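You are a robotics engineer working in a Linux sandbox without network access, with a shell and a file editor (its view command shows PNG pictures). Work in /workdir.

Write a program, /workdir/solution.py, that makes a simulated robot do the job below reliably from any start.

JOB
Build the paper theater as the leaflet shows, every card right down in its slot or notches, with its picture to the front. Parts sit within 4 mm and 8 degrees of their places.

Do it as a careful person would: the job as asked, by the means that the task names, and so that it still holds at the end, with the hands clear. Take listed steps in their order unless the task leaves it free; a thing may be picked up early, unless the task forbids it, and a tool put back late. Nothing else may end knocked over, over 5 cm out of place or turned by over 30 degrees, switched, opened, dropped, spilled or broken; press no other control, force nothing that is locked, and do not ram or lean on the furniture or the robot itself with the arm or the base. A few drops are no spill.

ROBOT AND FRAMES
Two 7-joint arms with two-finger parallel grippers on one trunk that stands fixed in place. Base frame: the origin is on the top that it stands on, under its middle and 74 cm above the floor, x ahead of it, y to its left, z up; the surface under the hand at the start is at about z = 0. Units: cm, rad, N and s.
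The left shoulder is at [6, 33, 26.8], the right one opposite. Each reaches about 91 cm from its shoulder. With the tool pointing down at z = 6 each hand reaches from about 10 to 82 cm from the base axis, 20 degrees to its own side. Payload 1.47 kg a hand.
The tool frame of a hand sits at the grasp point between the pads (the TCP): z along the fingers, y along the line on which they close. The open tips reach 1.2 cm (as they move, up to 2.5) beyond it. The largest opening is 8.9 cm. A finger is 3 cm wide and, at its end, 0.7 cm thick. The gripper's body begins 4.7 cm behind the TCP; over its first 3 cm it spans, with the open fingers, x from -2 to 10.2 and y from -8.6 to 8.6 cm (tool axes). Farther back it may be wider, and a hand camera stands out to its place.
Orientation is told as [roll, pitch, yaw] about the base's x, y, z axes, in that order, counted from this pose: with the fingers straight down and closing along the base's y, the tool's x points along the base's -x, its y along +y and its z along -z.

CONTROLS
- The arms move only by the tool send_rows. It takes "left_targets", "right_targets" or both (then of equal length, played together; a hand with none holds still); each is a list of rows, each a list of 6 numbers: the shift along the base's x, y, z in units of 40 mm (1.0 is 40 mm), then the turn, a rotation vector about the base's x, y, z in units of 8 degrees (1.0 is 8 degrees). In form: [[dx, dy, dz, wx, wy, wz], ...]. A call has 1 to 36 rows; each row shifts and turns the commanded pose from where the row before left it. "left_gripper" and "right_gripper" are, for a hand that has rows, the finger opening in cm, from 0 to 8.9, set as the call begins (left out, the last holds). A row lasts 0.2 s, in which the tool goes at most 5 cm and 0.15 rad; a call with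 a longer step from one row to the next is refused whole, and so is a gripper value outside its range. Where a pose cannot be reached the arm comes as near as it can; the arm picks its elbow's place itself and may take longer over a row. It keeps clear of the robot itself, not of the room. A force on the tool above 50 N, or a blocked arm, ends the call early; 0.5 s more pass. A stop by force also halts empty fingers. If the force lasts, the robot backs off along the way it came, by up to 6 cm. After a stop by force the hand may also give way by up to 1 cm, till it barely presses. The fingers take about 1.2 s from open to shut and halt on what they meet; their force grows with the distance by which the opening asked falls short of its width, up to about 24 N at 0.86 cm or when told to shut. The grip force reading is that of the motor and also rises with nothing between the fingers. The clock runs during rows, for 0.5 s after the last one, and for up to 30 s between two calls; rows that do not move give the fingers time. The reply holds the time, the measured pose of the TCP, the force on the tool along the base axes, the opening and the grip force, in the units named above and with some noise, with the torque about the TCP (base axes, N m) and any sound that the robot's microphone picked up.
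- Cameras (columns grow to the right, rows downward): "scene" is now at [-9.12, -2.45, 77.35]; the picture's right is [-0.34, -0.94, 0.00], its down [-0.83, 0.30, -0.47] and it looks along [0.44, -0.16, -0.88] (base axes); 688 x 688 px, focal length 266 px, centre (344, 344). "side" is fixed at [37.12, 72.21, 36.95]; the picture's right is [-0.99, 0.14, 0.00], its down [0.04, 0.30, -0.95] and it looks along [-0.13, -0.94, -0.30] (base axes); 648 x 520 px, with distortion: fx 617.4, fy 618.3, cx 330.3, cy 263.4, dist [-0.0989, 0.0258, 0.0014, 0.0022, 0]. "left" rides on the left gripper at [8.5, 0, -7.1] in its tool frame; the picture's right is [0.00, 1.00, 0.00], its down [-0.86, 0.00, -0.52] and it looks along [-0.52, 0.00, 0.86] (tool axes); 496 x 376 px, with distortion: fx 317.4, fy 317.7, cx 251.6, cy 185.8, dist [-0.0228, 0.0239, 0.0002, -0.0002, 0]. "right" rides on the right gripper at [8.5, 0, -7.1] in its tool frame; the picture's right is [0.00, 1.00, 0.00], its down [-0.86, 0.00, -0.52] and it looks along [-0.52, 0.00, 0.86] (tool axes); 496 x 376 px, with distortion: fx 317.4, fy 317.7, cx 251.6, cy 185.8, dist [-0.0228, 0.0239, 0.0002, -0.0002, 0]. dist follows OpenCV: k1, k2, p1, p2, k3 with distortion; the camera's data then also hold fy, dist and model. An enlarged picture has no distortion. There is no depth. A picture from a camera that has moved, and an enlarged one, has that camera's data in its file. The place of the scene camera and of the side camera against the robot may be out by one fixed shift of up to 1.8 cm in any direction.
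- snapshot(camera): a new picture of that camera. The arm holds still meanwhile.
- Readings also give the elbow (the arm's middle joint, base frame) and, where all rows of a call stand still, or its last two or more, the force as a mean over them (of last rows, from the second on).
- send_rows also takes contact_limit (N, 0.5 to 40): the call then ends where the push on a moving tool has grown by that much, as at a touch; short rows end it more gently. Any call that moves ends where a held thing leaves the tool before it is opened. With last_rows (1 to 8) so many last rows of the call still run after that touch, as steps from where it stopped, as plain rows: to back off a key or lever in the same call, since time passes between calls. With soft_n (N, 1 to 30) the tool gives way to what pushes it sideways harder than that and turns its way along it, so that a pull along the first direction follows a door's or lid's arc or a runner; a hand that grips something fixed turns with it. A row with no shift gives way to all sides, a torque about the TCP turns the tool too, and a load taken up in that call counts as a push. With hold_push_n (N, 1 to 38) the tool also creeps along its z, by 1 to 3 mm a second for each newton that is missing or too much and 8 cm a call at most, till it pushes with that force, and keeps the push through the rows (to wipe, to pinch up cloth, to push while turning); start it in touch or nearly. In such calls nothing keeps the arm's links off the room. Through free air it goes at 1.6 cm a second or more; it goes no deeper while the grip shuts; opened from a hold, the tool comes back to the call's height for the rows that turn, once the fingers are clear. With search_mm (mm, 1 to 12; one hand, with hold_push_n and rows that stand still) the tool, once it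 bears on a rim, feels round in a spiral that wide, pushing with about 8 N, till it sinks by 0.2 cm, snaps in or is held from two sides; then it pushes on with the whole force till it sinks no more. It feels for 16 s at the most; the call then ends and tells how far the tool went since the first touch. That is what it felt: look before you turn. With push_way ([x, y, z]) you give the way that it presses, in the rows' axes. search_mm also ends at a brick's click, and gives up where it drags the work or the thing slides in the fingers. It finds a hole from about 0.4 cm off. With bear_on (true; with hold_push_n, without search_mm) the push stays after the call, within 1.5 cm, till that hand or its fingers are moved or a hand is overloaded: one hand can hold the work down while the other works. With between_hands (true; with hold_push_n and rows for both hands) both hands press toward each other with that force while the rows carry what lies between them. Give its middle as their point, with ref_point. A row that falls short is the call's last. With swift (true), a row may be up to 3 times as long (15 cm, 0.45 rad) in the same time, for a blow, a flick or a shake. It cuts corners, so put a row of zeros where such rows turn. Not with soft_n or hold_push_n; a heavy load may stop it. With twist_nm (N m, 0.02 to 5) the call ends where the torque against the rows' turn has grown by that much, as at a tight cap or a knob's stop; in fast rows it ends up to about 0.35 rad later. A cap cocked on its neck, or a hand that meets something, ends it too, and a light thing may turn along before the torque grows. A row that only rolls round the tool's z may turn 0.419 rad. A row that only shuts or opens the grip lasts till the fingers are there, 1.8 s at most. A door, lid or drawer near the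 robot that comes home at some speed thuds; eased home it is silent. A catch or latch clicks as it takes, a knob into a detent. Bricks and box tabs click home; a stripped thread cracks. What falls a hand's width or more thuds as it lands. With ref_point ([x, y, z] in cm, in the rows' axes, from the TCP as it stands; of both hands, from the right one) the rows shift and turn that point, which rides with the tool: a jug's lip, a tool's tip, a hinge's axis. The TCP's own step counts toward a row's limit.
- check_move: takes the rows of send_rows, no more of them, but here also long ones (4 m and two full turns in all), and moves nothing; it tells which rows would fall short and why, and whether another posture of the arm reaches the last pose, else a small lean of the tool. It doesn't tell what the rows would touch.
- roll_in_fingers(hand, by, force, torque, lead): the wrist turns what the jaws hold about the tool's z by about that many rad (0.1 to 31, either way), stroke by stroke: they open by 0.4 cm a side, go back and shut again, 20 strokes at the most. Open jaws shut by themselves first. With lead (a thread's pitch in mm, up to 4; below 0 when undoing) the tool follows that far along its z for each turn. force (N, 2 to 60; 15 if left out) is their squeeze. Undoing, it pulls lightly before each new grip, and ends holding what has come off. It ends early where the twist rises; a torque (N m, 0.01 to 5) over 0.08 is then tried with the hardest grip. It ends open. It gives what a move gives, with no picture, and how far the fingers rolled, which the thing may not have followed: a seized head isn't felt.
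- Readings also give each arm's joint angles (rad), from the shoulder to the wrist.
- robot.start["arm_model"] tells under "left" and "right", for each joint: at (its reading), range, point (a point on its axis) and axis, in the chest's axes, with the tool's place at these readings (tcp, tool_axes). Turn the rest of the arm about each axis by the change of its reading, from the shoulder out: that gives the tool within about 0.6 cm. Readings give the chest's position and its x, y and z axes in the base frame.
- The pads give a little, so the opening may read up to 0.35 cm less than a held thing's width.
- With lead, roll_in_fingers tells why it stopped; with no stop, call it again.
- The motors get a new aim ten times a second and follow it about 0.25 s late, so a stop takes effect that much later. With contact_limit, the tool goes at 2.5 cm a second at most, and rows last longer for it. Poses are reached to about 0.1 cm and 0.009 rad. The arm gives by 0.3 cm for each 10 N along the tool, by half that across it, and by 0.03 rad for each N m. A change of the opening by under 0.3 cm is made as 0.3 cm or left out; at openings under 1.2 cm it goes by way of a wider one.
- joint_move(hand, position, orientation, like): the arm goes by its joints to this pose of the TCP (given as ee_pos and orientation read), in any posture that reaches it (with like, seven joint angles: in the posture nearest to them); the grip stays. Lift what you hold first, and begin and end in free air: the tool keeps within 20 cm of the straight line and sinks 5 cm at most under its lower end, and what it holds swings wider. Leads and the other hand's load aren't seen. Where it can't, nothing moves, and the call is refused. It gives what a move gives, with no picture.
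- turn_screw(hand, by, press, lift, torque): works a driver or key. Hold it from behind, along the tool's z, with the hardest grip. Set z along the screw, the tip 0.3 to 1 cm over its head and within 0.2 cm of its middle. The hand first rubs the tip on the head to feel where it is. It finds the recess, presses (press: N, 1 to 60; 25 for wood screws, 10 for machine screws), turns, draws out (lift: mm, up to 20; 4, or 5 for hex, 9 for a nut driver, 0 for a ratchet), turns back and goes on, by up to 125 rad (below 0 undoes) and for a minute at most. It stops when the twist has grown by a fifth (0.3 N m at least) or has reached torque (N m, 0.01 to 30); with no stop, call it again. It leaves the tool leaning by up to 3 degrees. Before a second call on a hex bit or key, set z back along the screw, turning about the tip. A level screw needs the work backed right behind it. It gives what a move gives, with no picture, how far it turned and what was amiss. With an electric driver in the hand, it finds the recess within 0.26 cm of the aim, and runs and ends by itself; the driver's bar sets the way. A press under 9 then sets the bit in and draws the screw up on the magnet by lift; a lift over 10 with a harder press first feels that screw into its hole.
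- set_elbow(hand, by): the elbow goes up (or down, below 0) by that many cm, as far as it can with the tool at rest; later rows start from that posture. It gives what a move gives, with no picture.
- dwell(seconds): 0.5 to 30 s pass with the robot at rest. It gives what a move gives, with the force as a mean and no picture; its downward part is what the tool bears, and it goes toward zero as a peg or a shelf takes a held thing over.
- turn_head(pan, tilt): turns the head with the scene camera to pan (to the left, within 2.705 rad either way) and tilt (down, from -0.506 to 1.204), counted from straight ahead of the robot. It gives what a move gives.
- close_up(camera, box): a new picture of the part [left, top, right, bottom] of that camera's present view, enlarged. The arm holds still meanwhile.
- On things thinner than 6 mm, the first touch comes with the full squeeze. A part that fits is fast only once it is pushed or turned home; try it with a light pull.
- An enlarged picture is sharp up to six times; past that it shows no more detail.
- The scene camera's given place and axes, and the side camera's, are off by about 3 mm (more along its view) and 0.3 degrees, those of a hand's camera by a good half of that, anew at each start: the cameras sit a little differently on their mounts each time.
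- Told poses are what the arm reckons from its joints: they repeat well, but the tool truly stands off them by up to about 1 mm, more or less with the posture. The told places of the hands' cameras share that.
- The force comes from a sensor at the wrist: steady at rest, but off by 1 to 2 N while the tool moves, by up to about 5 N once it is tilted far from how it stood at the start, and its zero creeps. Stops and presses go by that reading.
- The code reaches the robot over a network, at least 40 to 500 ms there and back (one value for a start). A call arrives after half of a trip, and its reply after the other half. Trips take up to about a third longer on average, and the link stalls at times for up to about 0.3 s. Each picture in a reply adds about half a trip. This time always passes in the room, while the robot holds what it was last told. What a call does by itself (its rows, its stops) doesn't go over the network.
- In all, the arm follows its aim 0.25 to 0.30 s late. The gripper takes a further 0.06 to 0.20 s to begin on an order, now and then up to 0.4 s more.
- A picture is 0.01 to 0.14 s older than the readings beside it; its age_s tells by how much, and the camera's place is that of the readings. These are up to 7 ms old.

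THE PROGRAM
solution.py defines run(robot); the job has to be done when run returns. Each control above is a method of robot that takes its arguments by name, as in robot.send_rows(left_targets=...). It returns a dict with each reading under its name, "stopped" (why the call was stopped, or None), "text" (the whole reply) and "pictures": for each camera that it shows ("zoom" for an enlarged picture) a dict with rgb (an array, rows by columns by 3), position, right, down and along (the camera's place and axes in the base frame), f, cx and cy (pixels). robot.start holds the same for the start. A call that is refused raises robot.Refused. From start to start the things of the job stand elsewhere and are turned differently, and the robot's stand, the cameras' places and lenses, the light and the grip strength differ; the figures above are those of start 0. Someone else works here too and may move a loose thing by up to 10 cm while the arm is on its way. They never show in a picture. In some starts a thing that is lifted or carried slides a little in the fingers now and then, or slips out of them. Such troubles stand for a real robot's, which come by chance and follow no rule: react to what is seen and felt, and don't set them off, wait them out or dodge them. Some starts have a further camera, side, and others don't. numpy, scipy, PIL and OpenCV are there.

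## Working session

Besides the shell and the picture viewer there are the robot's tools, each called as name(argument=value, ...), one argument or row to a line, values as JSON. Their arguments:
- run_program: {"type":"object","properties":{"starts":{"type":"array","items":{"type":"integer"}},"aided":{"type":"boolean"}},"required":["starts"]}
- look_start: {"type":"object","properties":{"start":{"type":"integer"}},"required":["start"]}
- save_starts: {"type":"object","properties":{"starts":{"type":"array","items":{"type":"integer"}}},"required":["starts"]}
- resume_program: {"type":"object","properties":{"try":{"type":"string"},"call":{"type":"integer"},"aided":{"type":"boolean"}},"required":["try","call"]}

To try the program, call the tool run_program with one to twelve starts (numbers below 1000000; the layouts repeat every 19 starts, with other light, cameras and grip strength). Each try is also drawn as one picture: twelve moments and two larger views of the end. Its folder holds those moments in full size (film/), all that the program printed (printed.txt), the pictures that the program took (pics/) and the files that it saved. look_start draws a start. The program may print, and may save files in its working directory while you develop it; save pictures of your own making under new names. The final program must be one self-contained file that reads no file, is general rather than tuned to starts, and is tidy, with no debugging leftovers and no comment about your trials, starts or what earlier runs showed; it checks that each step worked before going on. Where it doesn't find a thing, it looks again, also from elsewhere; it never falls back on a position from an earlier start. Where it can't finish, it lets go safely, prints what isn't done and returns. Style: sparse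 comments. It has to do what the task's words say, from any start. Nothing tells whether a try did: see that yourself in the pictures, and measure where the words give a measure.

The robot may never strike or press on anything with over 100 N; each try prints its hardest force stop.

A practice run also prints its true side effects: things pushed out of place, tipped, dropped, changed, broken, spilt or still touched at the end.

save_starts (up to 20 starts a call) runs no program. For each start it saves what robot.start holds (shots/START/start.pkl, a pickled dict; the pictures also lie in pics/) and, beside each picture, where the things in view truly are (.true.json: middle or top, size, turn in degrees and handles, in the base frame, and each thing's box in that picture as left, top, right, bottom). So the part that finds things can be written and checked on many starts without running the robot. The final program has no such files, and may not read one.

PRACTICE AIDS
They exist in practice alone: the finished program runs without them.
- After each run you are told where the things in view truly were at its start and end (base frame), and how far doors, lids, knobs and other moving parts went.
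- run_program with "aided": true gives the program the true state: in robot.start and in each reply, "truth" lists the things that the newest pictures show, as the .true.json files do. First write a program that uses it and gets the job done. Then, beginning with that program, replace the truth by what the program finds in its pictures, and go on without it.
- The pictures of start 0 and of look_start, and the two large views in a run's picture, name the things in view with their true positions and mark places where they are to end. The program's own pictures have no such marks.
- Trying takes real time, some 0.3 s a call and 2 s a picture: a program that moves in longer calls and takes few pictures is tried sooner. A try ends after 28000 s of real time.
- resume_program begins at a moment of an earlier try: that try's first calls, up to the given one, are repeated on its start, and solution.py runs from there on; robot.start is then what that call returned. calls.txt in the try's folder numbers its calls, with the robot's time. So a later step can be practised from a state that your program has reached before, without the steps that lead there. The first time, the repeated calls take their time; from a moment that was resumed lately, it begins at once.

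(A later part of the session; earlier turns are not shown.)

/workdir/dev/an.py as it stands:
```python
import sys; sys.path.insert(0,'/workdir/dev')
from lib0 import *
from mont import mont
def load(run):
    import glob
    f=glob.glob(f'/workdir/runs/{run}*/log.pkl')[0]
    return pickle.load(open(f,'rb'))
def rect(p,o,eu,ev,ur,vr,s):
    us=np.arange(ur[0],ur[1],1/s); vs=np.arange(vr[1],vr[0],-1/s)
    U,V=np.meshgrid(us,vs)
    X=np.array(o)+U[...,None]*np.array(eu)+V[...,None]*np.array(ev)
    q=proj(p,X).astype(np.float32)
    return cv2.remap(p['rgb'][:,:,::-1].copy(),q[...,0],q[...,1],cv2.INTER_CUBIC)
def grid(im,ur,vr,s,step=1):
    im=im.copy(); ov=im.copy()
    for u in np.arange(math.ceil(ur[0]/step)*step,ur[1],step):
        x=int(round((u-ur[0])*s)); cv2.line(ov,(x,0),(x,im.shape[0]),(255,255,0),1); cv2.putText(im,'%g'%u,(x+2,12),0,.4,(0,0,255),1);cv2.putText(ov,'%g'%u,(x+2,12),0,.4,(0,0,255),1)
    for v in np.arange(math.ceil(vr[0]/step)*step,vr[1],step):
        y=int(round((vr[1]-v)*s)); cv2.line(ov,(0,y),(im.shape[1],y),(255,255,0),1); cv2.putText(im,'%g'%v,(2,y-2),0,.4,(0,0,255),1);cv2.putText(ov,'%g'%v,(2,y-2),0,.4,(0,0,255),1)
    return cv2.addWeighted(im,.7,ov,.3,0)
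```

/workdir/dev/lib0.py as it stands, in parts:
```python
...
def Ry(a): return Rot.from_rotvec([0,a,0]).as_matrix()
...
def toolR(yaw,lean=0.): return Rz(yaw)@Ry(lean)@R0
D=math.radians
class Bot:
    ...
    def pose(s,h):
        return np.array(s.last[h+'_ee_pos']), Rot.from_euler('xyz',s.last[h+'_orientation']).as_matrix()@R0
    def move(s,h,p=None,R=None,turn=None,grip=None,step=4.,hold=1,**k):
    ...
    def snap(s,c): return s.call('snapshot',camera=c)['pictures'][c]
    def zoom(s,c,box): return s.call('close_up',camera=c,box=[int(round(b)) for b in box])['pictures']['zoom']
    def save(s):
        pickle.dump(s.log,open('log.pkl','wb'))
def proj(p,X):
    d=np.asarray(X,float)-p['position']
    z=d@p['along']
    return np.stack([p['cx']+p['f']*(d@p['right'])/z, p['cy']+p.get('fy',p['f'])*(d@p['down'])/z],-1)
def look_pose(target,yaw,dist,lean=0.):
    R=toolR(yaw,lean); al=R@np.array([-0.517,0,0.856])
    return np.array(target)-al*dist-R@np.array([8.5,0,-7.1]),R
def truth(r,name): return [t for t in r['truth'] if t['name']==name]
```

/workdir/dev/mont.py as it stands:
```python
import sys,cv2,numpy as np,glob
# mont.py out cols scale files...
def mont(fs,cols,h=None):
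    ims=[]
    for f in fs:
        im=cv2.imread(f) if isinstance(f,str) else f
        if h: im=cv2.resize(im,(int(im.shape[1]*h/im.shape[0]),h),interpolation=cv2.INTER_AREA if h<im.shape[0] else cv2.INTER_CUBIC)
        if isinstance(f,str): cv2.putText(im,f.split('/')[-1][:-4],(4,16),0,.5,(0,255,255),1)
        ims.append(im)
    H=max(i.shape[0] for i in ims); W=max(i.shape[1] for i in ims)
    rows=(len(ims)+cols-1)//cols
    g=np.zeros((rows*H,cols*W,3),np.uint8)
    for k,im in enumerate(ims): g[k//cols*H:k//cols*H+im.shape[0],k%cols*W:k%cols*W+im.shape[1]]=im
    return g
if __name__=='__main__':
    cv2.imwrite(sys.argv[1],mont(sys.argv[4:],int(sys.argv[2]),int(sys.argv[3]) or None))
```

View /workdir/pics/m.png

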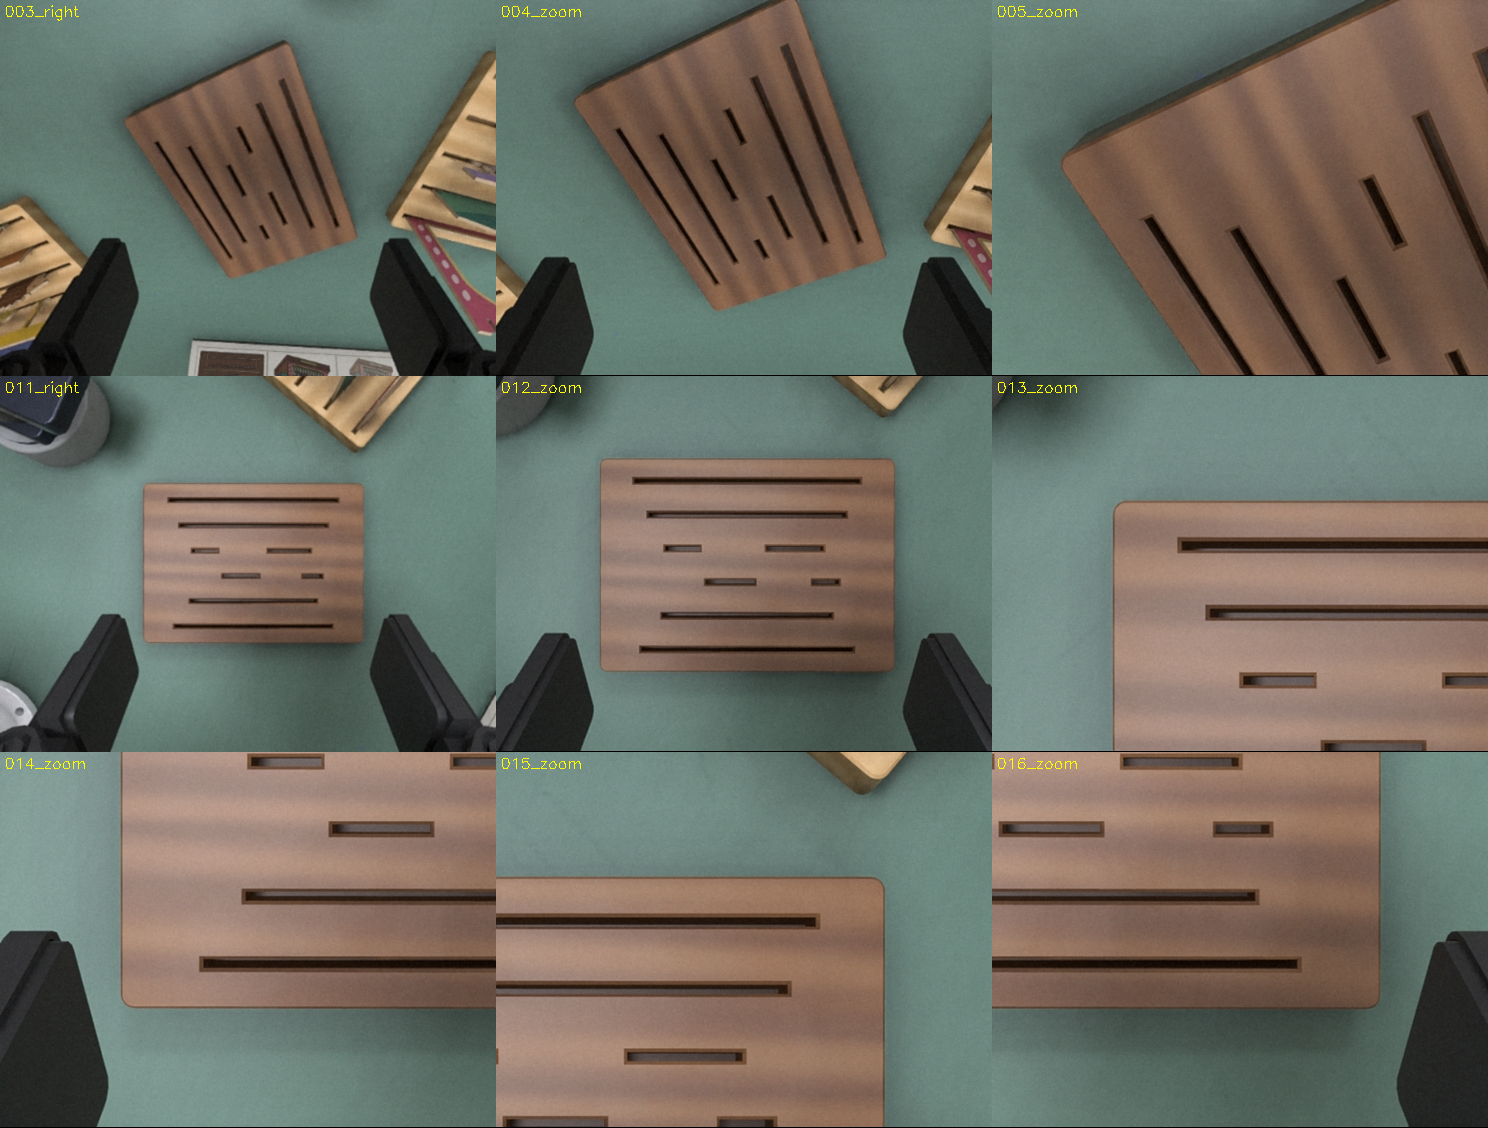

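```bash
cd /workdir; python3 -c "
import sys; sys.path.insert(0,'dev')
from an import *
L=load('003')
print(L[2][3].keys(), L[3][3].keys())
out=[]
for n,m in ((25,23),(28,27),(31,30)):
    r=L[n-1][3]; p=r['pictures']['zoom']; t=np.array(L[m-1][3]['right_ee_pos']); print(t,p['position'],p['f'])
    im=rect(p,t,[-1,0,0],[0,0,1],(-7,11.5),(-3,21),36)
    im=(255*(im/255.)**0.6).astype(np.uint8)
    out.append(grid(im,(-7,11.5),(-3,21),36))
cv2.imwrite('pics/m.png',np.hstack(out))
" && echo ok
```

```text
dict_keys(['stopped', 'text', 'taken', 'truth', 'pictures']) dict_keys(['stopped', 'text', '1.33 times; it has an f, cx and cy of its own', 'truth', 'pictures'])
[35.05 -4.99 25.02] [31.46 80.53 32.43] 1414.3
[35.05 -4.99 25.01] [31.46 80.53 32.43] 1414.3
[35.03 -4.95 24.97] [31.46 80.53 32.43] 1414.3
ok
```

View /workdir/pics/m.png

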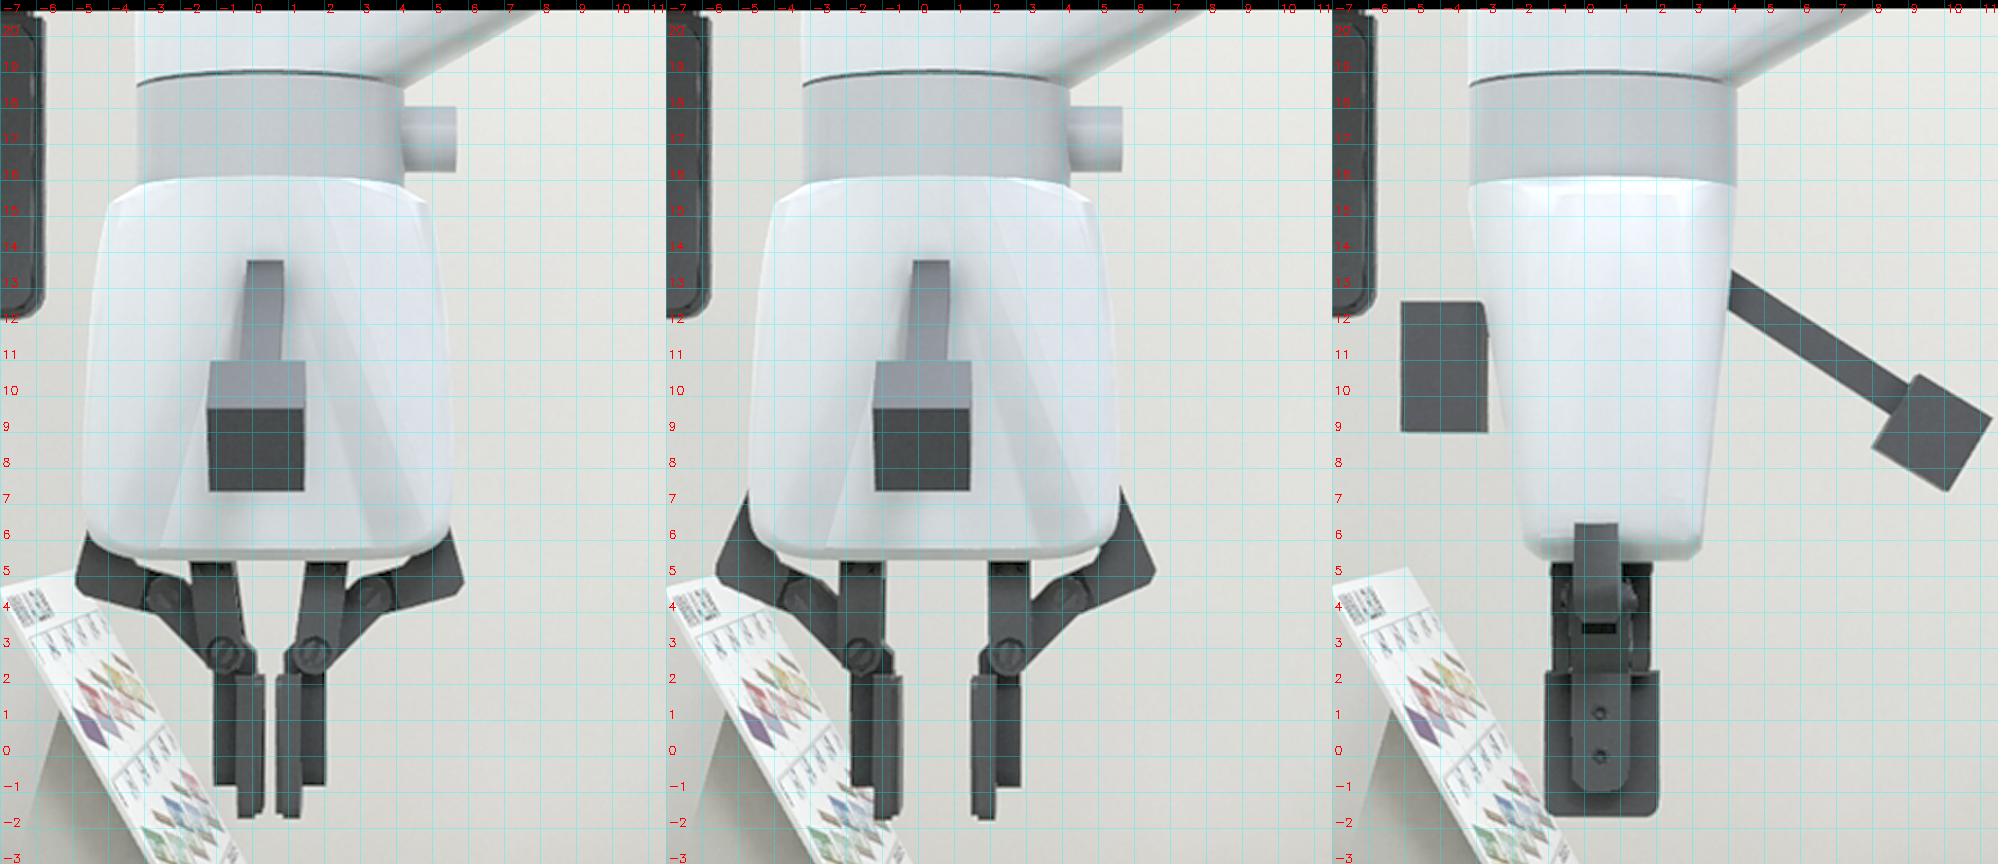

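```bash
cd /workdir; cat > dev/p2.py <<'EOF'
def run(robot):
    b=Bot(robot)
    try: go(b,robot)
    finally: b.save()
def frame(t):
    a=D(t['yaw']); return np.array(t['centre']),np.array([np.cos(a),np.sin(a),0]),np.array([-np.sin(a),np.cos(a),0]),a
def go(b,robot):
    T=robot.start['truth']
    base=truth(robot.start,'theater base')[0]; bc,bu,bv,ba=frame(base)
    park={'left':[38,40,32],'right':[38,-42,32]}
    ty={'left':np.pi,'right':0}
    b.move('left',park['left'],toolR(D(90)))
    b.move('right',park['right'],toolR(D(-90)))
    for h,nm in (('left','cloud hanger'),('right','moon hanger')):
        c,u,v,a=frame(truth(robot.start,nm)[0]); c[2]=1.8
        if h=='right': c=c-3.6*v
        p,R=look_pose(c,a+ty[h],30,D(31))
        b.move(h,p,R,hold=3)
        b.zoom(h,[251-140,186-106,251+140,186+106])
        for du in (-55,55):
            for dv in (-55,55):
                b.zoom(h,[251+du-85,186+dv-64,251+du+85,186+dv+64])
        b.move(h,park[h],toolR(D(90 if h=='left' else -90)))
    sc=b.snap('scene')
    for nm,vv in (('night sky card',6),('stage arch',-6),('hill card',None),('moon hanger',None),('cloud hanger',None),('pine tree card',None),('cottage card',None),('hedgehog card',None),('toadstool card',None),('notched rail',None),('fence card',None)):
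        t=truth(robot.start,nm)[0]; c,u,v,a=frame(t)
        h='left' if c[1]>0 else 'right'
        print('==',nm,h)
        top=t['foot_top_z'][1]
        g=c.copy(); g[2]=top+2.45-1.5
        if nm=='hill card': g[2]-=0.7
        if nm=='night sky card' or nm=='stage arch': g=g+0.15*v
        R=toolR(a+ty[h])
        b.move(h,[g[0],g[1],25],R,grip=1.5,hold=3)
        b.move(h,g,R,hold=2,step=2)
        b.snap(h)
        b.move(h,grip=0,hold=5)
        b.move(h,g+[0,0,3],R,step=1)
        b.move(h,[g[0],g[1],33],R)
        show=np.array([38,0,42.])
        Rs=Ry(D(35))@toolR(D(90 if h=='left' else -90))
        b.move(h,show,Rs,hold=3)
        cc=show+Rs[:,2]*(1+t['size'][2]/2)
        x,y=proj(sc,cc); w=sc['f']/60*12.5
        b.zoom('scene',[x-w,y-w,x+w,y+w])
        b.snap(h)
        if vv is None:
            b.move(h,[g[0],g[1],33],R)
            b.move(h,g+[0,0,2],R,hold=2)
            b.move(h,g,R,step=0.5,contact_limit=6)
        else:
            Rb=toolR(ba+ty[h]); q=bc+vv*bv; q[2]=g[2]+0.4
            b.move(h,[q[0],q[1],33],Rb)
            b.move(h,q+[0,0,2],Rb,hold=2)
            b.move(h,q+[0,0,2],Rb,hold=2)
            b.snap(h)
            b.move(h,q-[0,0,0.5],Rb,step=0.3,contact_limit=6)
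        b.move(h,grip=1.5,hold=4)
        p,_=b.pose(h)
        b.move(h,[p[0],p[1],28])
        if vv is not None: b.move(h,park[h])
    b.snap('scene')
EOF
cat dev/lib0.py dev/p2.py > solution.py
```

```text
(no output)
```

run_program(
  starts=[11],
  aided=true,
)

```text
start 11: the program ran to its end; ended at 319 s after 178 calls; force stops 0; side effects: none; picture: runs/004_start11/film.png
truly, at the start (base frame, cm): theater base middle [36.0, -1.4, 1.1], turned -96.0 degrees; night sky card middle [47.0, -31.3, 7.5], turned -98.0 degrees; hill card middle [44.5, 25.1, 4.3], turned -74.0 degrees; pine tree card middle [38.9, -35.4, 5.2], turned -98.0 degrees; cottage card middle [38.7, 19.3, 4.4], turned -74.0 degrees; hedgehog card middle [40.2, -26.0, 3.2], turned -98.0 degrees; toadstool card middle [36.2, 27.9, 3.6], turned -74.0 degrees; fence card middle [32.4, -29.3, 2.4], turned -98.0 degrees; stage arch middle [48.2, 26.2, 7.5], turned -74.0 degrees; notched rail middle [34.1, 22.1, 2.2], turned -74.0 degrees; notched rail middle [36.0, -29.8, 2.2], turned -98.0 degrees; moon hanger middle [43.1, -30.8, 4.0], turned -98.0 degrees; cloud hanger middle [41.1, 24.1, 3.3], turned -74.0 degrees; leaflet middle [64.6, -1.6, 13.3], turned -89.0 degrees; card holder middle [39.6, -30.3, 0.9], turned -98.0 degrees; card holder middle [41.1, 24.1, 0.9], turned -74.0 degrees
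truly, at the end (base frame, cm): theater base middle [36.0, -1.4, 1.1], turned -96.0 degrees; night sky card middle [42.0, -2.0, 7.7], turned -96.0 degrees; hill card middle [44.6, 25.0, 4.3], turned -74.0 degrees; pine tree card middle [38.8, -35.4, 5.2], turned -98.0 degrees; cottage card middle [38.8, 19.3, 4.4], turned -74.0 degrees; hedgehog card middle [40.2, -26.0, 3.2], turned -98.0 degrees; toadstool card middle [36.3, 27.9, 3.6], turned -74.0 degrees; fence card middle [32.4, -29.3, 2.4], turned -98.0 degrees; stage arch middle [30.1, -0.8, 7.7], turned -96.0 degrees; notched rail middle [34.1, 22.2, 2.2], turned -74.0 degrees; notched rail middle [36.0, -29.8, 2.2], turned -98.0 degrees; moon hanger middle [43.3, -30.7, 4.0], turned -98.0 degrees; cloud hanger middle [41.2, 24.1, 3.4], turned -74.0 degrees; card holder middle [41.1, 24.1, 0.9], turned -74.0 degrees; card holder middle [39.5, -30.3, 0.9], turned -98.0 degrees; mini mister middle [38.3, 43.5, 4.1], turned -90.0 degrees
r [-0.01 -0.01  0.03] 0.0042 [0.6, 0.3, 0.1] 0.28 [0.86, 0.534, -0.527, 0.831, 0.637, 2.354, -0.911]
159 left to [34.1 22.1 33. ] err [-0.03  0.02  0.  ] 0.0058 [0.2, -0.3, 0.2] 0.28 [1.019, -0.702, -0.45, 2.283, -0.281, 1.508, -0.611]
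160 left to [34.1  22.1   6.85] err [-0.03  0.   -0.03] 0.0029 [0.4, -0.2, 0.3] 0.28 [1.038, -0.323, -0.744, 2.822, -0.389, 0.595, -0.646]
161 left to [34.1  22.1   4.85] err [0.07 0.02 0.04] 0.0053 [0.4, -0.2, 0.4] 0.28 [1.075, -0.229, -0.78, 2.831, -0.339, 0.499, -0.677]
162 left to [34.17 22.12  4.89] err [0. 0. 0.] 0.0 [0.4, -0.2, 0.3] 1.48 [1.075, -0.229, -0.78, 2.833, -0.339, 0.499, -0.677]
163 left to [34.17 22.12 28.  ] err [-0.05  0.05 -0.06] 0.0 [0.1, 0.0, 0.2] 1.48 [1.009, -0.71, -0.485, 2.426, -0.314, 1.377, -0.595]
== fence card right
164 right to [ 32.4 -29.3  25. ] err [ 0.04  0.02 -0.05] 0.0025 [-0.3, -0.1, 0.3] 1.48 [0.536, -0.785, -0.311, 2.595, -0.223, 1.311, -1.065]
165 right to [ 32.4  -29.3    5.15] err [ 0.   -0.07  0.08] 0.0025 [-0.5, -0.2, 0.3] 1.48 [0.525, -0.344, -0.473, 2.953, -0.312, 0.518, -1.086]
167 right to [ 32.4  -29.37   5.23] err [0.02 0.01 0.01] 0.0 [-0.2, -0.1, 0.4] 0.28 [0.525, -0.346, -0.473, 2.953, -0.312, 0.518, -1.084]
168 right to [ 32.4  -29.3    8.15] err [-0.01 -0.01  0.01] 0.0033 [-0.3, -0.4, 0.1] 0.28 [0.531, -0.478, -0.466, 2.929, -0.333, 0.674, -1.059]
169 right to [ 32.4 -29.3  33. ] err [-0.04 -0.07 -0.15] 0.0047 [-0.3, -0.2, 0.0] 0.28 [0.565, -0.771, -0.278, 2.365, -0.197, 1.532, -1.059]
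170 right to [38.  0. 42.] err [0.06 0.05 0.07] 0.0088 [-0.2, -0.5, -1.2] 0.28 [0.665, 0.501, -0.154, 0.841, 0.496, 2.302, -0.815]
173 right to [ 32.4 -29.3  33. ] err [-0.09 -0.01 -0.02] 0.0104 [-0.7, 0.0, -0.2] 0.28 [0.578, -0.78, -0.279, 2.365, -0.204, 1.532, -1.049]
174 right to [ 32.4  -29.3    7.15] err [ 0.04 -0.03 -0.04] 0.0053 [-0.5, 0.0, 0.0] 0.28 [0.559, -0.438, -0.508, 2.936, -0.351, 0.625, -1.052]
stopped stopped in row 5 (right hand): the force on the tool changed by as much as was asked; the commanded pose now lies on the row's line, as far along as the tool got
175 right to [ 32.4  -29.3    5.15] err [ 0.   -0.04  0.08] 0.0033 [-0.6, 0.1, 0.7] 0.28 [0.569, -0.349, -0.52, 2.948, -0.351, 0.529, -1.051]
176 right to [ 32.4  -29.34   5.23] err [0.01 0.   0.  ] 0.0 [-0.9, 0.1, 0.5] 1.48 [0.569, -0.349, -0.52, 2.948, -0.351, 0.529, -1.051]
177 right to [ 32.41 -29.34  28.  ] err [ 0.01 -0.01  0.08] 0.0 [-0.3, -0.2, -0.1] 1.48 [0.56, -0.789, -0.304, 2.508, -0.22, 1.405, -1.054]
```

```bash
cd /workdir; cut -c1-150 runs/004_start11/printed.txt | head -75; cd runs/004_start11/pics; ls *.png | tr '\n' ' '; python3 ../../../dev/mont.py /workdir/pics/m.png 4 0 $(ls *zoom.png | head -10);  python3 ../../../dev/mont.py /workdir/pics/m2.png 4 500 $(ls *zoom.png | tail -11)
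```

```text
1 left to [38. 40. 32.] err [-0.05 -0.03  0.06] 0.0036 [-0.1, -0.1, -0.2] 8.88 [0.456, -0.606, -0.496, 2.244, -0.278, 1.454, -1.499]
2 right to [ 38. -42.  32.] err [ 0.03 -0.01  0.02] 0.0031 [0.2, 0.0, -0.1] 8.88 [0.281, -0.56, -0.422, 2.239, -0.22, 1.424, -1.618]
3 left to [40.12 27.52 21.34] err [-0.04 -0.02  0.  ] 0.0062 [-0.2, 0.1, -0.1] 8.88 [0.602, -0.649, -0.688, 2.663, 0.166, 0.855, -1.395]
9 left to [38. 40. 32.] err [-0.06  0.05  0.06] 0.0059 [-0.1, 0.1, -0.1] 8.88 [0.466, -0.611, -0.506, 2.244, -0.281, 1.454, -1.499]
10 right to [ 39.04 -33.82  21.34] err [ 0.03 -0.03 -0.03] 0.0083 [1.1, -0.1, -0.1] 8.88 [0.4, -0.527, -0.689, 2.548, 0.239, 1.07, -1.758]
16 right to [ 38. -42.  32.] err [-0.09  0.06  0.03] 0.0033 [0.5, -0.1, -0.1] 8.88 [0.278, -0.564, -0.417, 2.243, -0.218, 1.426, -1.621]
== night sky card right
18 right to [ 47.15 -31.32  25.  ] err [ 0.1   0.02 -0.07] 0.004 [0.3, -0.4, -0.1] 1.52 [0.379, -0.211, -0.312, 2.194, -0.07, 1.152, -1.335]
19 right to [ 47.15 -31.32  15.45] err [-0.06 -0.05 -0.07] 0.004 [0.2, 0.0, -0.1] 1.52 [0.37, -0.098, -0.326, 2.372, -0.04, 0.866, -1.365]
21 right to [ 47.09 -31.37  15.38] err [-0.01  0.01  0.01] 0.003 [-1.0, -0.1, -0.1] 0.32 [0.37, -0.096, -0.326, 2.368, -0.038, 0.871, -1.365]
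22 right to [ 47.15 -31.32  18.45] err [0.02 0.05 0.06] 0.0063 [0.0, -0.4, -0.5] 0.28 [0.367, -0.148, -0.316, 2.325, -0.056, 0.955, -1.34]
23 right to [ 47.15 -31.32  33.  ] err [-0.02 -0.05  0.02] 0.0053 [0.2, -0.1, -0.6] 0.28 [0.363, -0.239, -0.284, 1.986, -0.065, 1.386, -1.337]
24 right to [38.  0. 42.] err [ 0.08  0.07 -0.02] 0.0033 [0.2, -0.5, -1.8] 0.28 [0.614, 0.494, -0.052, 0.85, 0.445, 2.283, -0.799]
27 right to [41.97 -2.03 33.  ] err [ 0.02 -0.03 -0.05] 0.0029 [0.2, -0.2, -0.3] 0.28 [0.77, -0.017, -0.059, 1.77, -0.002, 1.388, -0.756]
28 right to [41.97 -2.03 17.85] err [-0.09 -0.02 -0.04] 0.0021 [0.6, -0.1, -0.4] 0.28 [0.752, 0.068, -0.04, 2.11, 0.003, 0.962, -0.757]
29 right to [41.97 -2.03 17.85] err [ 0.02  0.09 -0.01] 0.0073 [0.4, 0.0, -0.7] 0.28 [0.754, 0.077, -0.04, 2.098, -0.003, 0.972, -0.75]
stopped stopped in row 7 (right hand): the force on the tool changed by as much as was asked; the commanded pose now lies on the row's line, as far al
31 right to [41.97 -2.03 15.35] err [ 0.07 -0.03  1.43] 0.0005 [-0.1, -0.7, -0.7] 0.28 [0.747, 0.086, -0.038, 2.121, 0.003, 0.935, -0.759]
32 right to [42.04 -2.06 16.78] err [ 0.01 -0.01  0.  ] 0.0 [0.0, -0.2, 0.1] 1.48 [0.747, 0.086, -0.038, 2.121, 0.005, 0.935, -0.759]
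33 right to [42.05 -2.07 28.  ] err [-0.03  0.    0.07] 0.0 [0.3, -0.1, -0.1] 1.48 [0.735, -0.01, -0.024, 1.902, 0.0, 1.25, -0.756]
34 right to [ 38. -42.  32.] err [-0.12  0.01  0.02] 0.0 [0.4, -0.4, 0.0] 1.48 [0.412, -0.599, -0.511, 2.238, -0.281, 1.445, -1.452]
== stage arch left
35 left to [48.34 26.24 25.  ] err [ 0.01  0.01 -0.04] 0.002 [0.0, 0.0, 0.1] 1.48 [0.571, -0.161, -0.389, 2.14, -0.066, 1.152, -1.077]
36 left to [48.34 26.24 15.45] err [0.03 0.05 0.04] 0.002 [-0.1, -0.2, 0.2] 1.48 [0.555, -0.042, -0.396, 2.309, -0.021, 0.873, -1.115]
38 left to [48.37 26.29 15.49] err [-0.02 -0.01  0.01] 0.0054 [-1.0, -0.5, 0.1] 0.32 [0.555, -0.04, -0.396, 2.306, -0.017, 0.878, -1.121]
39 left to [48.34 26.24 18.45] err [ 0.06 -0.02 -0.02] 0.002 [0.0, 0.0, -0.1] 0.28 [0.553, -0.089, -0.387, 2.264, -0.04, 0.962, -1.1]
40 left to [48.34 26.24 33.  ] err [-0.    0.06  0.04] 0.0041 [-0.1, -0.3, -0.1] 0.28 [0.543, -0.187, -0.346, 1.937, -0.065, 1.377, -1.077]
41 left to [38.  0. 42.] err [ 0.   -0.09 -0.01] 0.0026 [0.3, 0.2, -0.1] 0.28 [0.698, 0.497, -0.202, 0.848, 0.504, 2.3, -0.836]
44 left to [30.03 -0.77 33.  ] err [ 0.01  0.02 -0.07] 0.0029 [0.0, -0.1, -0.1] 0.28 [1.009, -0.22, -0.051, 1.981, -0.012, 1.381, -0.716]
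45 left to [30.03 -0.77 17.85] err [-0.   -0.01  0.01] 0.0035 [0.1, -0.1, -0.1] 0.28 [0.986, -0.12, -0.033, 2.321, -0.005, 0.942, -0.721]
46 left to [30.03 -0.77 17.85] err [-0.   -0.01  0.  ] 0.0035 [0.0, 0.0, -0.1] 0.28 [0.986, -0.12, -0.033, 2.323, -0.005, 0.942, -0.721]
stopped stopped in row 6 (left hand): the force on the tool changed by as much as was asked; the commanded pose now lies on the row's line, as far alo
48 left to [30.03 -0.77 15.35] err [ 0.11 -0.03  1.59] 0.0037 [-0.2, 0.5, 0.8] 0.28 [0.983, -0.106, -0.031, 2.337, -0.003, 0.911, -0.724]
49 left to [30.14 -0.8  16.94] err [-0.12  0.03  0.01] 0.001 [0.2, -0.1, 0.2] 1.48 [0.983, -0.108, -0.03, 2.339, -0.002, 0.911, -0.723]
50 left to [30.02 -0.77 28.  ] err [-0.04  0.02 -0.01] 0.0078 [0.3, 0.0, 0.2] 1.48 [0.967, -0.218, -0.014, 2.122, -0.002, 1.23, -0.723]
51 left to [38. 40. 32.] err [ 0.08 -0.04 -0.01] 0.002 [0.0, -0.1, 0.1] 1.48 [0.656, -0.681, -0.627, 2.239, -0.374, 1.487, -1.501]
== hill card left
52 left to [44.5 25.1 25. ] err [-0.03  0.01 -0.06] 0.0034 [0.1, -0.2, 0.2] 1.48 [0.735, -0.305, -0.482, 2.255, -0.154, 1.168, -0.956]
53 left to [44.5  25.1   8.25] err [-0.01  0.01  0.07] 0.003 [0.1, 0.0, 0.1] 1.48 [0.728, -0.002, -0.525, 2.513, -0.005, 0.628, -1.084]
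55 left to [44.49 25.11  8.32] err [0.   0.   0.02] 0.0 [0.1, 0.0, 0.3] 0.28 [0.728, -0.002, -0.525, 2.513, -0.005, 0.628, -1.082]
56 left to [44.5  25.1  11.25] err [-0.01  0.02 -0.02] 0.003 [0.0, -0.1, -0.1] 0.28 [0.719, -0.082, -0.517, 2.489, -0.065, 0.724, -1.038]
57 left to [44.5 25.1 33. ] err [-0.05  0.03  0.05] 0.0 [0.2, 0.1, -0.2] 0.28 [0.756, -0.333, -0.464, 2.044, -0.148, 1.4, -0.951]
58 left to [38.  0. 42.] err [ 0.08 -0.04 -0.04] 0.0048 [0.3, 0.5, -0.1] 0.28 [0.75, 0.506, -0.307, 0.845, 0.546, 2.314, -0.866]
61 left to [44.5 25.1 33. ] err [-0.05  0.02 -0.05] 0.0057 [0.3, 0.2, 0.3] 0.28 [0.799, -0.34, -0.499, 2.047, -0.162, 1.4, -0.935]
62 left to [44.5  25.1  10.25] err [ 0.03 -0.01  0.03] 0.0045 [0.2, 0.0, -0.1] 0.28 [0.775, -0.056, -0.572, 2.494, -0.049, 0.695, -1.056]
63 left to [44.5  25.1   8.25] err [ 0.05 -0.04  0.09] 0.006 [-0.3, 0.3, 3.5] 0.28 [0.775, 0.002, -0.571, 2.51, -0.002, 0.632, -1.082]
64 left to [44.55 25.06  8.34] err [-0.02  0.01 -0.12] 0.0 [0.1, 0.0, 0.4] 1.48 [0.775, 0.003, -0.571, 2.51, 0.002, 0.627, -1.084]
65 left to [44.53 25.07 28.  ] err [-0.07 -0.03  0.03] 0.0042 [0.2, 0.1, 0.3] 1.48 [0.787, -0.333, -0.511, 2.182, -0.168, 1.258, -0.935]
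== moon hanger right
66 right to [ 43.1 -30.8  25. ] err [-0.03  0.   -0.03] 0.0029 [0.5, -0.2, 0.0] 1.48 [0.517, -0.379, -0.407, 2.321, -0.155, 1.175, -1.234]
67 right to [ 43.1  -30.8    8.45] err [ 0.01 -0.05  0.01] 0.0029 [0.4, -0.1, -0.1] 1.48 [0.525, -0.077, -0.473, 2.585, -0.056, 0.627, -1.332]
69 right to [ 43.11 -30.85   8.46] err [0.02 0.01 0.01] 0.002 [0.7, 0.1, -0.3] 0.28 [0.525, -0.077, -0.473, 2.585, -0.056, 0.627, -1.332]
70 right to [ 43.1  -30.8   11.45] err [-0.04  0.04  0.  ] 0.0056 [0.1, -0.2, -0.3] 0.28 [0.511, -0.161, -0.452, 2.559, -0.115, 0.731, -1.279]
71 right to [ 43.1 -30.8  33. ] err [ 0.01 -0.02  0.03] 0.0047 [0.1, 0.2, 0.0] 0.28 [0.529, -0.396, -0.382, 2.107, -0.143, 1.407, -1.234]
72 right to [38.  0. 42.] err [ 0.07 -0.06  0.01] 0.0064 [0.8, -0.5, -0.9] 0.28 [0.658, 0.494, -0.131, 0.85, 0.473, 2.293, -0.824]
75 right to [ 43.1 -30.8  33. ] err [-0.05 -0.06 -0.01] 0.0031 [0.1, 0.0, 0.2] 0.28 [0.545, -0.4, -0.393, 2.108, -0.154, 1.41, -1.229]
76 right to [ 43.1  -30.8   10.45] err [-0.03 -0.04 -0.06] 0.0091 [0.2, -0.4, 0.1] 0.28 [0.534, -0.134, -0.482, 2.569, -0.089, 0.695, -1.302]
77 right to [ 43.1  -30.8    8.45] err [0.07 0.06 0.03] 0.0039 [0.7, 0.0, 0.6] 0.28 [0.539, -0.075, -0.483, 2.581, -0.063, 0.628, -1.325]
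78 right to [ 43.17 -30.74   8.48] err [0. 0. 0.] 0.0 [0.5, -0.2, 0.2] 1.48 [0.539, -0.075, -0.483, 2.581, -0.063, 0.628, -1.323]
79 right to [ 43.17 -30.74  28.  ] err [-0.06  0.02 -0.05] 0.0 [-0.1, -0.2, 0.2] 1.48 [0.543, -0.394, -0.41, 2.246, -0.164, 1.264, -1.222]
== cloud hanger left
80 left to [41.1 24.1 25. ] err [ 0.04  0.06 -0.05] 0.004 [0.3, -0.1, 0.2] 1.48 [0.773, -0.426, -0.461, 2.347, -0.199, 1.187, -0.871]
81 left to [41.1  24.1   7.15] err [ 0.   -0.03 -0.02] 0.0057 [0.3, 0.0, 0.3] 1.48 [0.831, -0.072, -0.59, 2.627, -0.077, 0.576, -0.981]
83 left to [41.1  24.07  7.13] err [-0.01 -0.01  0.01] 0.003 [-0.3, -0.3, 0.4] 0.28 [0.833, -0.072, -0.59, 2.627, -0.075, 0.576, -0.983]
84 left to [41.1  24.1  10.15] err [ 0.01 -0.01  0.  ] 0.0053 [0.4, 0.1, 0.0] 0.28 [0.808, -0.169, -0.569, 2.602, -0.147, 0.686, -0.929]
85 left to [41.1 24.1 33. ] err [-0.02 -0.04  0.04] 0.005 [0.4, 0.0, 0.1] 0.28 [0.796, -0.445, -0.433, 2.133, -0.183, 1.421, -0.867]
86 left to [38.  0. 42.] err [ 0.03 -0.01 -0.03] 0.0042 [0.5, 0.1, 0.1] 0.28 [0.77, 0.506, -0.344, 0.848, 0.562, 2.318, -0.871]
89 left to [41.1 24.1 33. ] err [-0.06  0.    0.01] 0.0065 [0.4, 0.2, 0.2] 0.28 [0.848, -0.454, -0.471, 2.131, -0.206, 1.429, -0.838]
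90 left to [41.1  24.1   9.15] err [ 0.03  0.06 -0.04] 0.0054 [0.5, -0.2, 0.4] 0.28 [0.838, -0.138, -0.602, 2.609, -0.131, 0.649, -0.951]
91 left to [41.1  24.1   7.15] err [ 0.04 -0.07  0.03] 0.0081 [0.1, 0.1, 0.8] 0.28 [0.85, -0.072, -0.611, 2.625, -0.063, 0.578, -0.993]
92 left to [41.14 24.03  7.18] err [-0.01  0.    0.  ] 0.0 [0.5, -0.1, 0.4] 1.48 [0.85, -0.072, -0.611, 2.625, -0.063, 0.578, -0.993]
93 left to [41.13 24.03 28.  ] err [-0.02 -0.02 -0.02] 0.0022 [0.3, -0.1, 0.3] 1.48 [0.827, -0.452, -0.487, 2.272, -0.208, 1.279, -0.843]
== pine tree card right
94 right to [ 38.9 -35.4  25. ] err [-0.04 -0.02 -0.04] 0.0014 [0.4, -0.3, 0.4] 1.48 [0.461, -0.559, -0.45, 2.438, -0.248, 1.225, -1.276]
95 right to [ 38.9  -35.4   10.75] err [-0.03 -0.03 -0.01] 0.0025 [0.3, -0.2, 0.3] 1.48 [0.468, -0.316, -0.564, 2.7, -0.253, 0.726, -1.314]
000_left.png 000_right.png 000_scene.png 000_side.png 005_zoom.png 006_zoom.png 007_zoom.png 008_zoom.png 009_zoom.png 013_zoom.png 014_zoom.png 015_zoom.png 016_zoom.png 017_zoom.png 020_scene.png 023_right.png 030_zoom.png 031_right.png 036_right.png 045_left.png 052_zoom.png 053_left.png 058_left.png 067_left.png 074_zoom.png 075_left.png 085_right.png 092_zoom.png 093_right.png 103_left.png 109_zoom.png 110_left.png 119_right.png 125_zoom.png 126_right.png 136_left.png 142_zoom.png 143_left.png 152_right.png 158_zoom.png 159_right.png 168_left.png 174_zoom.png 175_left.png 184_left.png 190_zoom.png 191_left.png 200_right.png 205_zoom.png 206_right.png 213_scene.png 
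```

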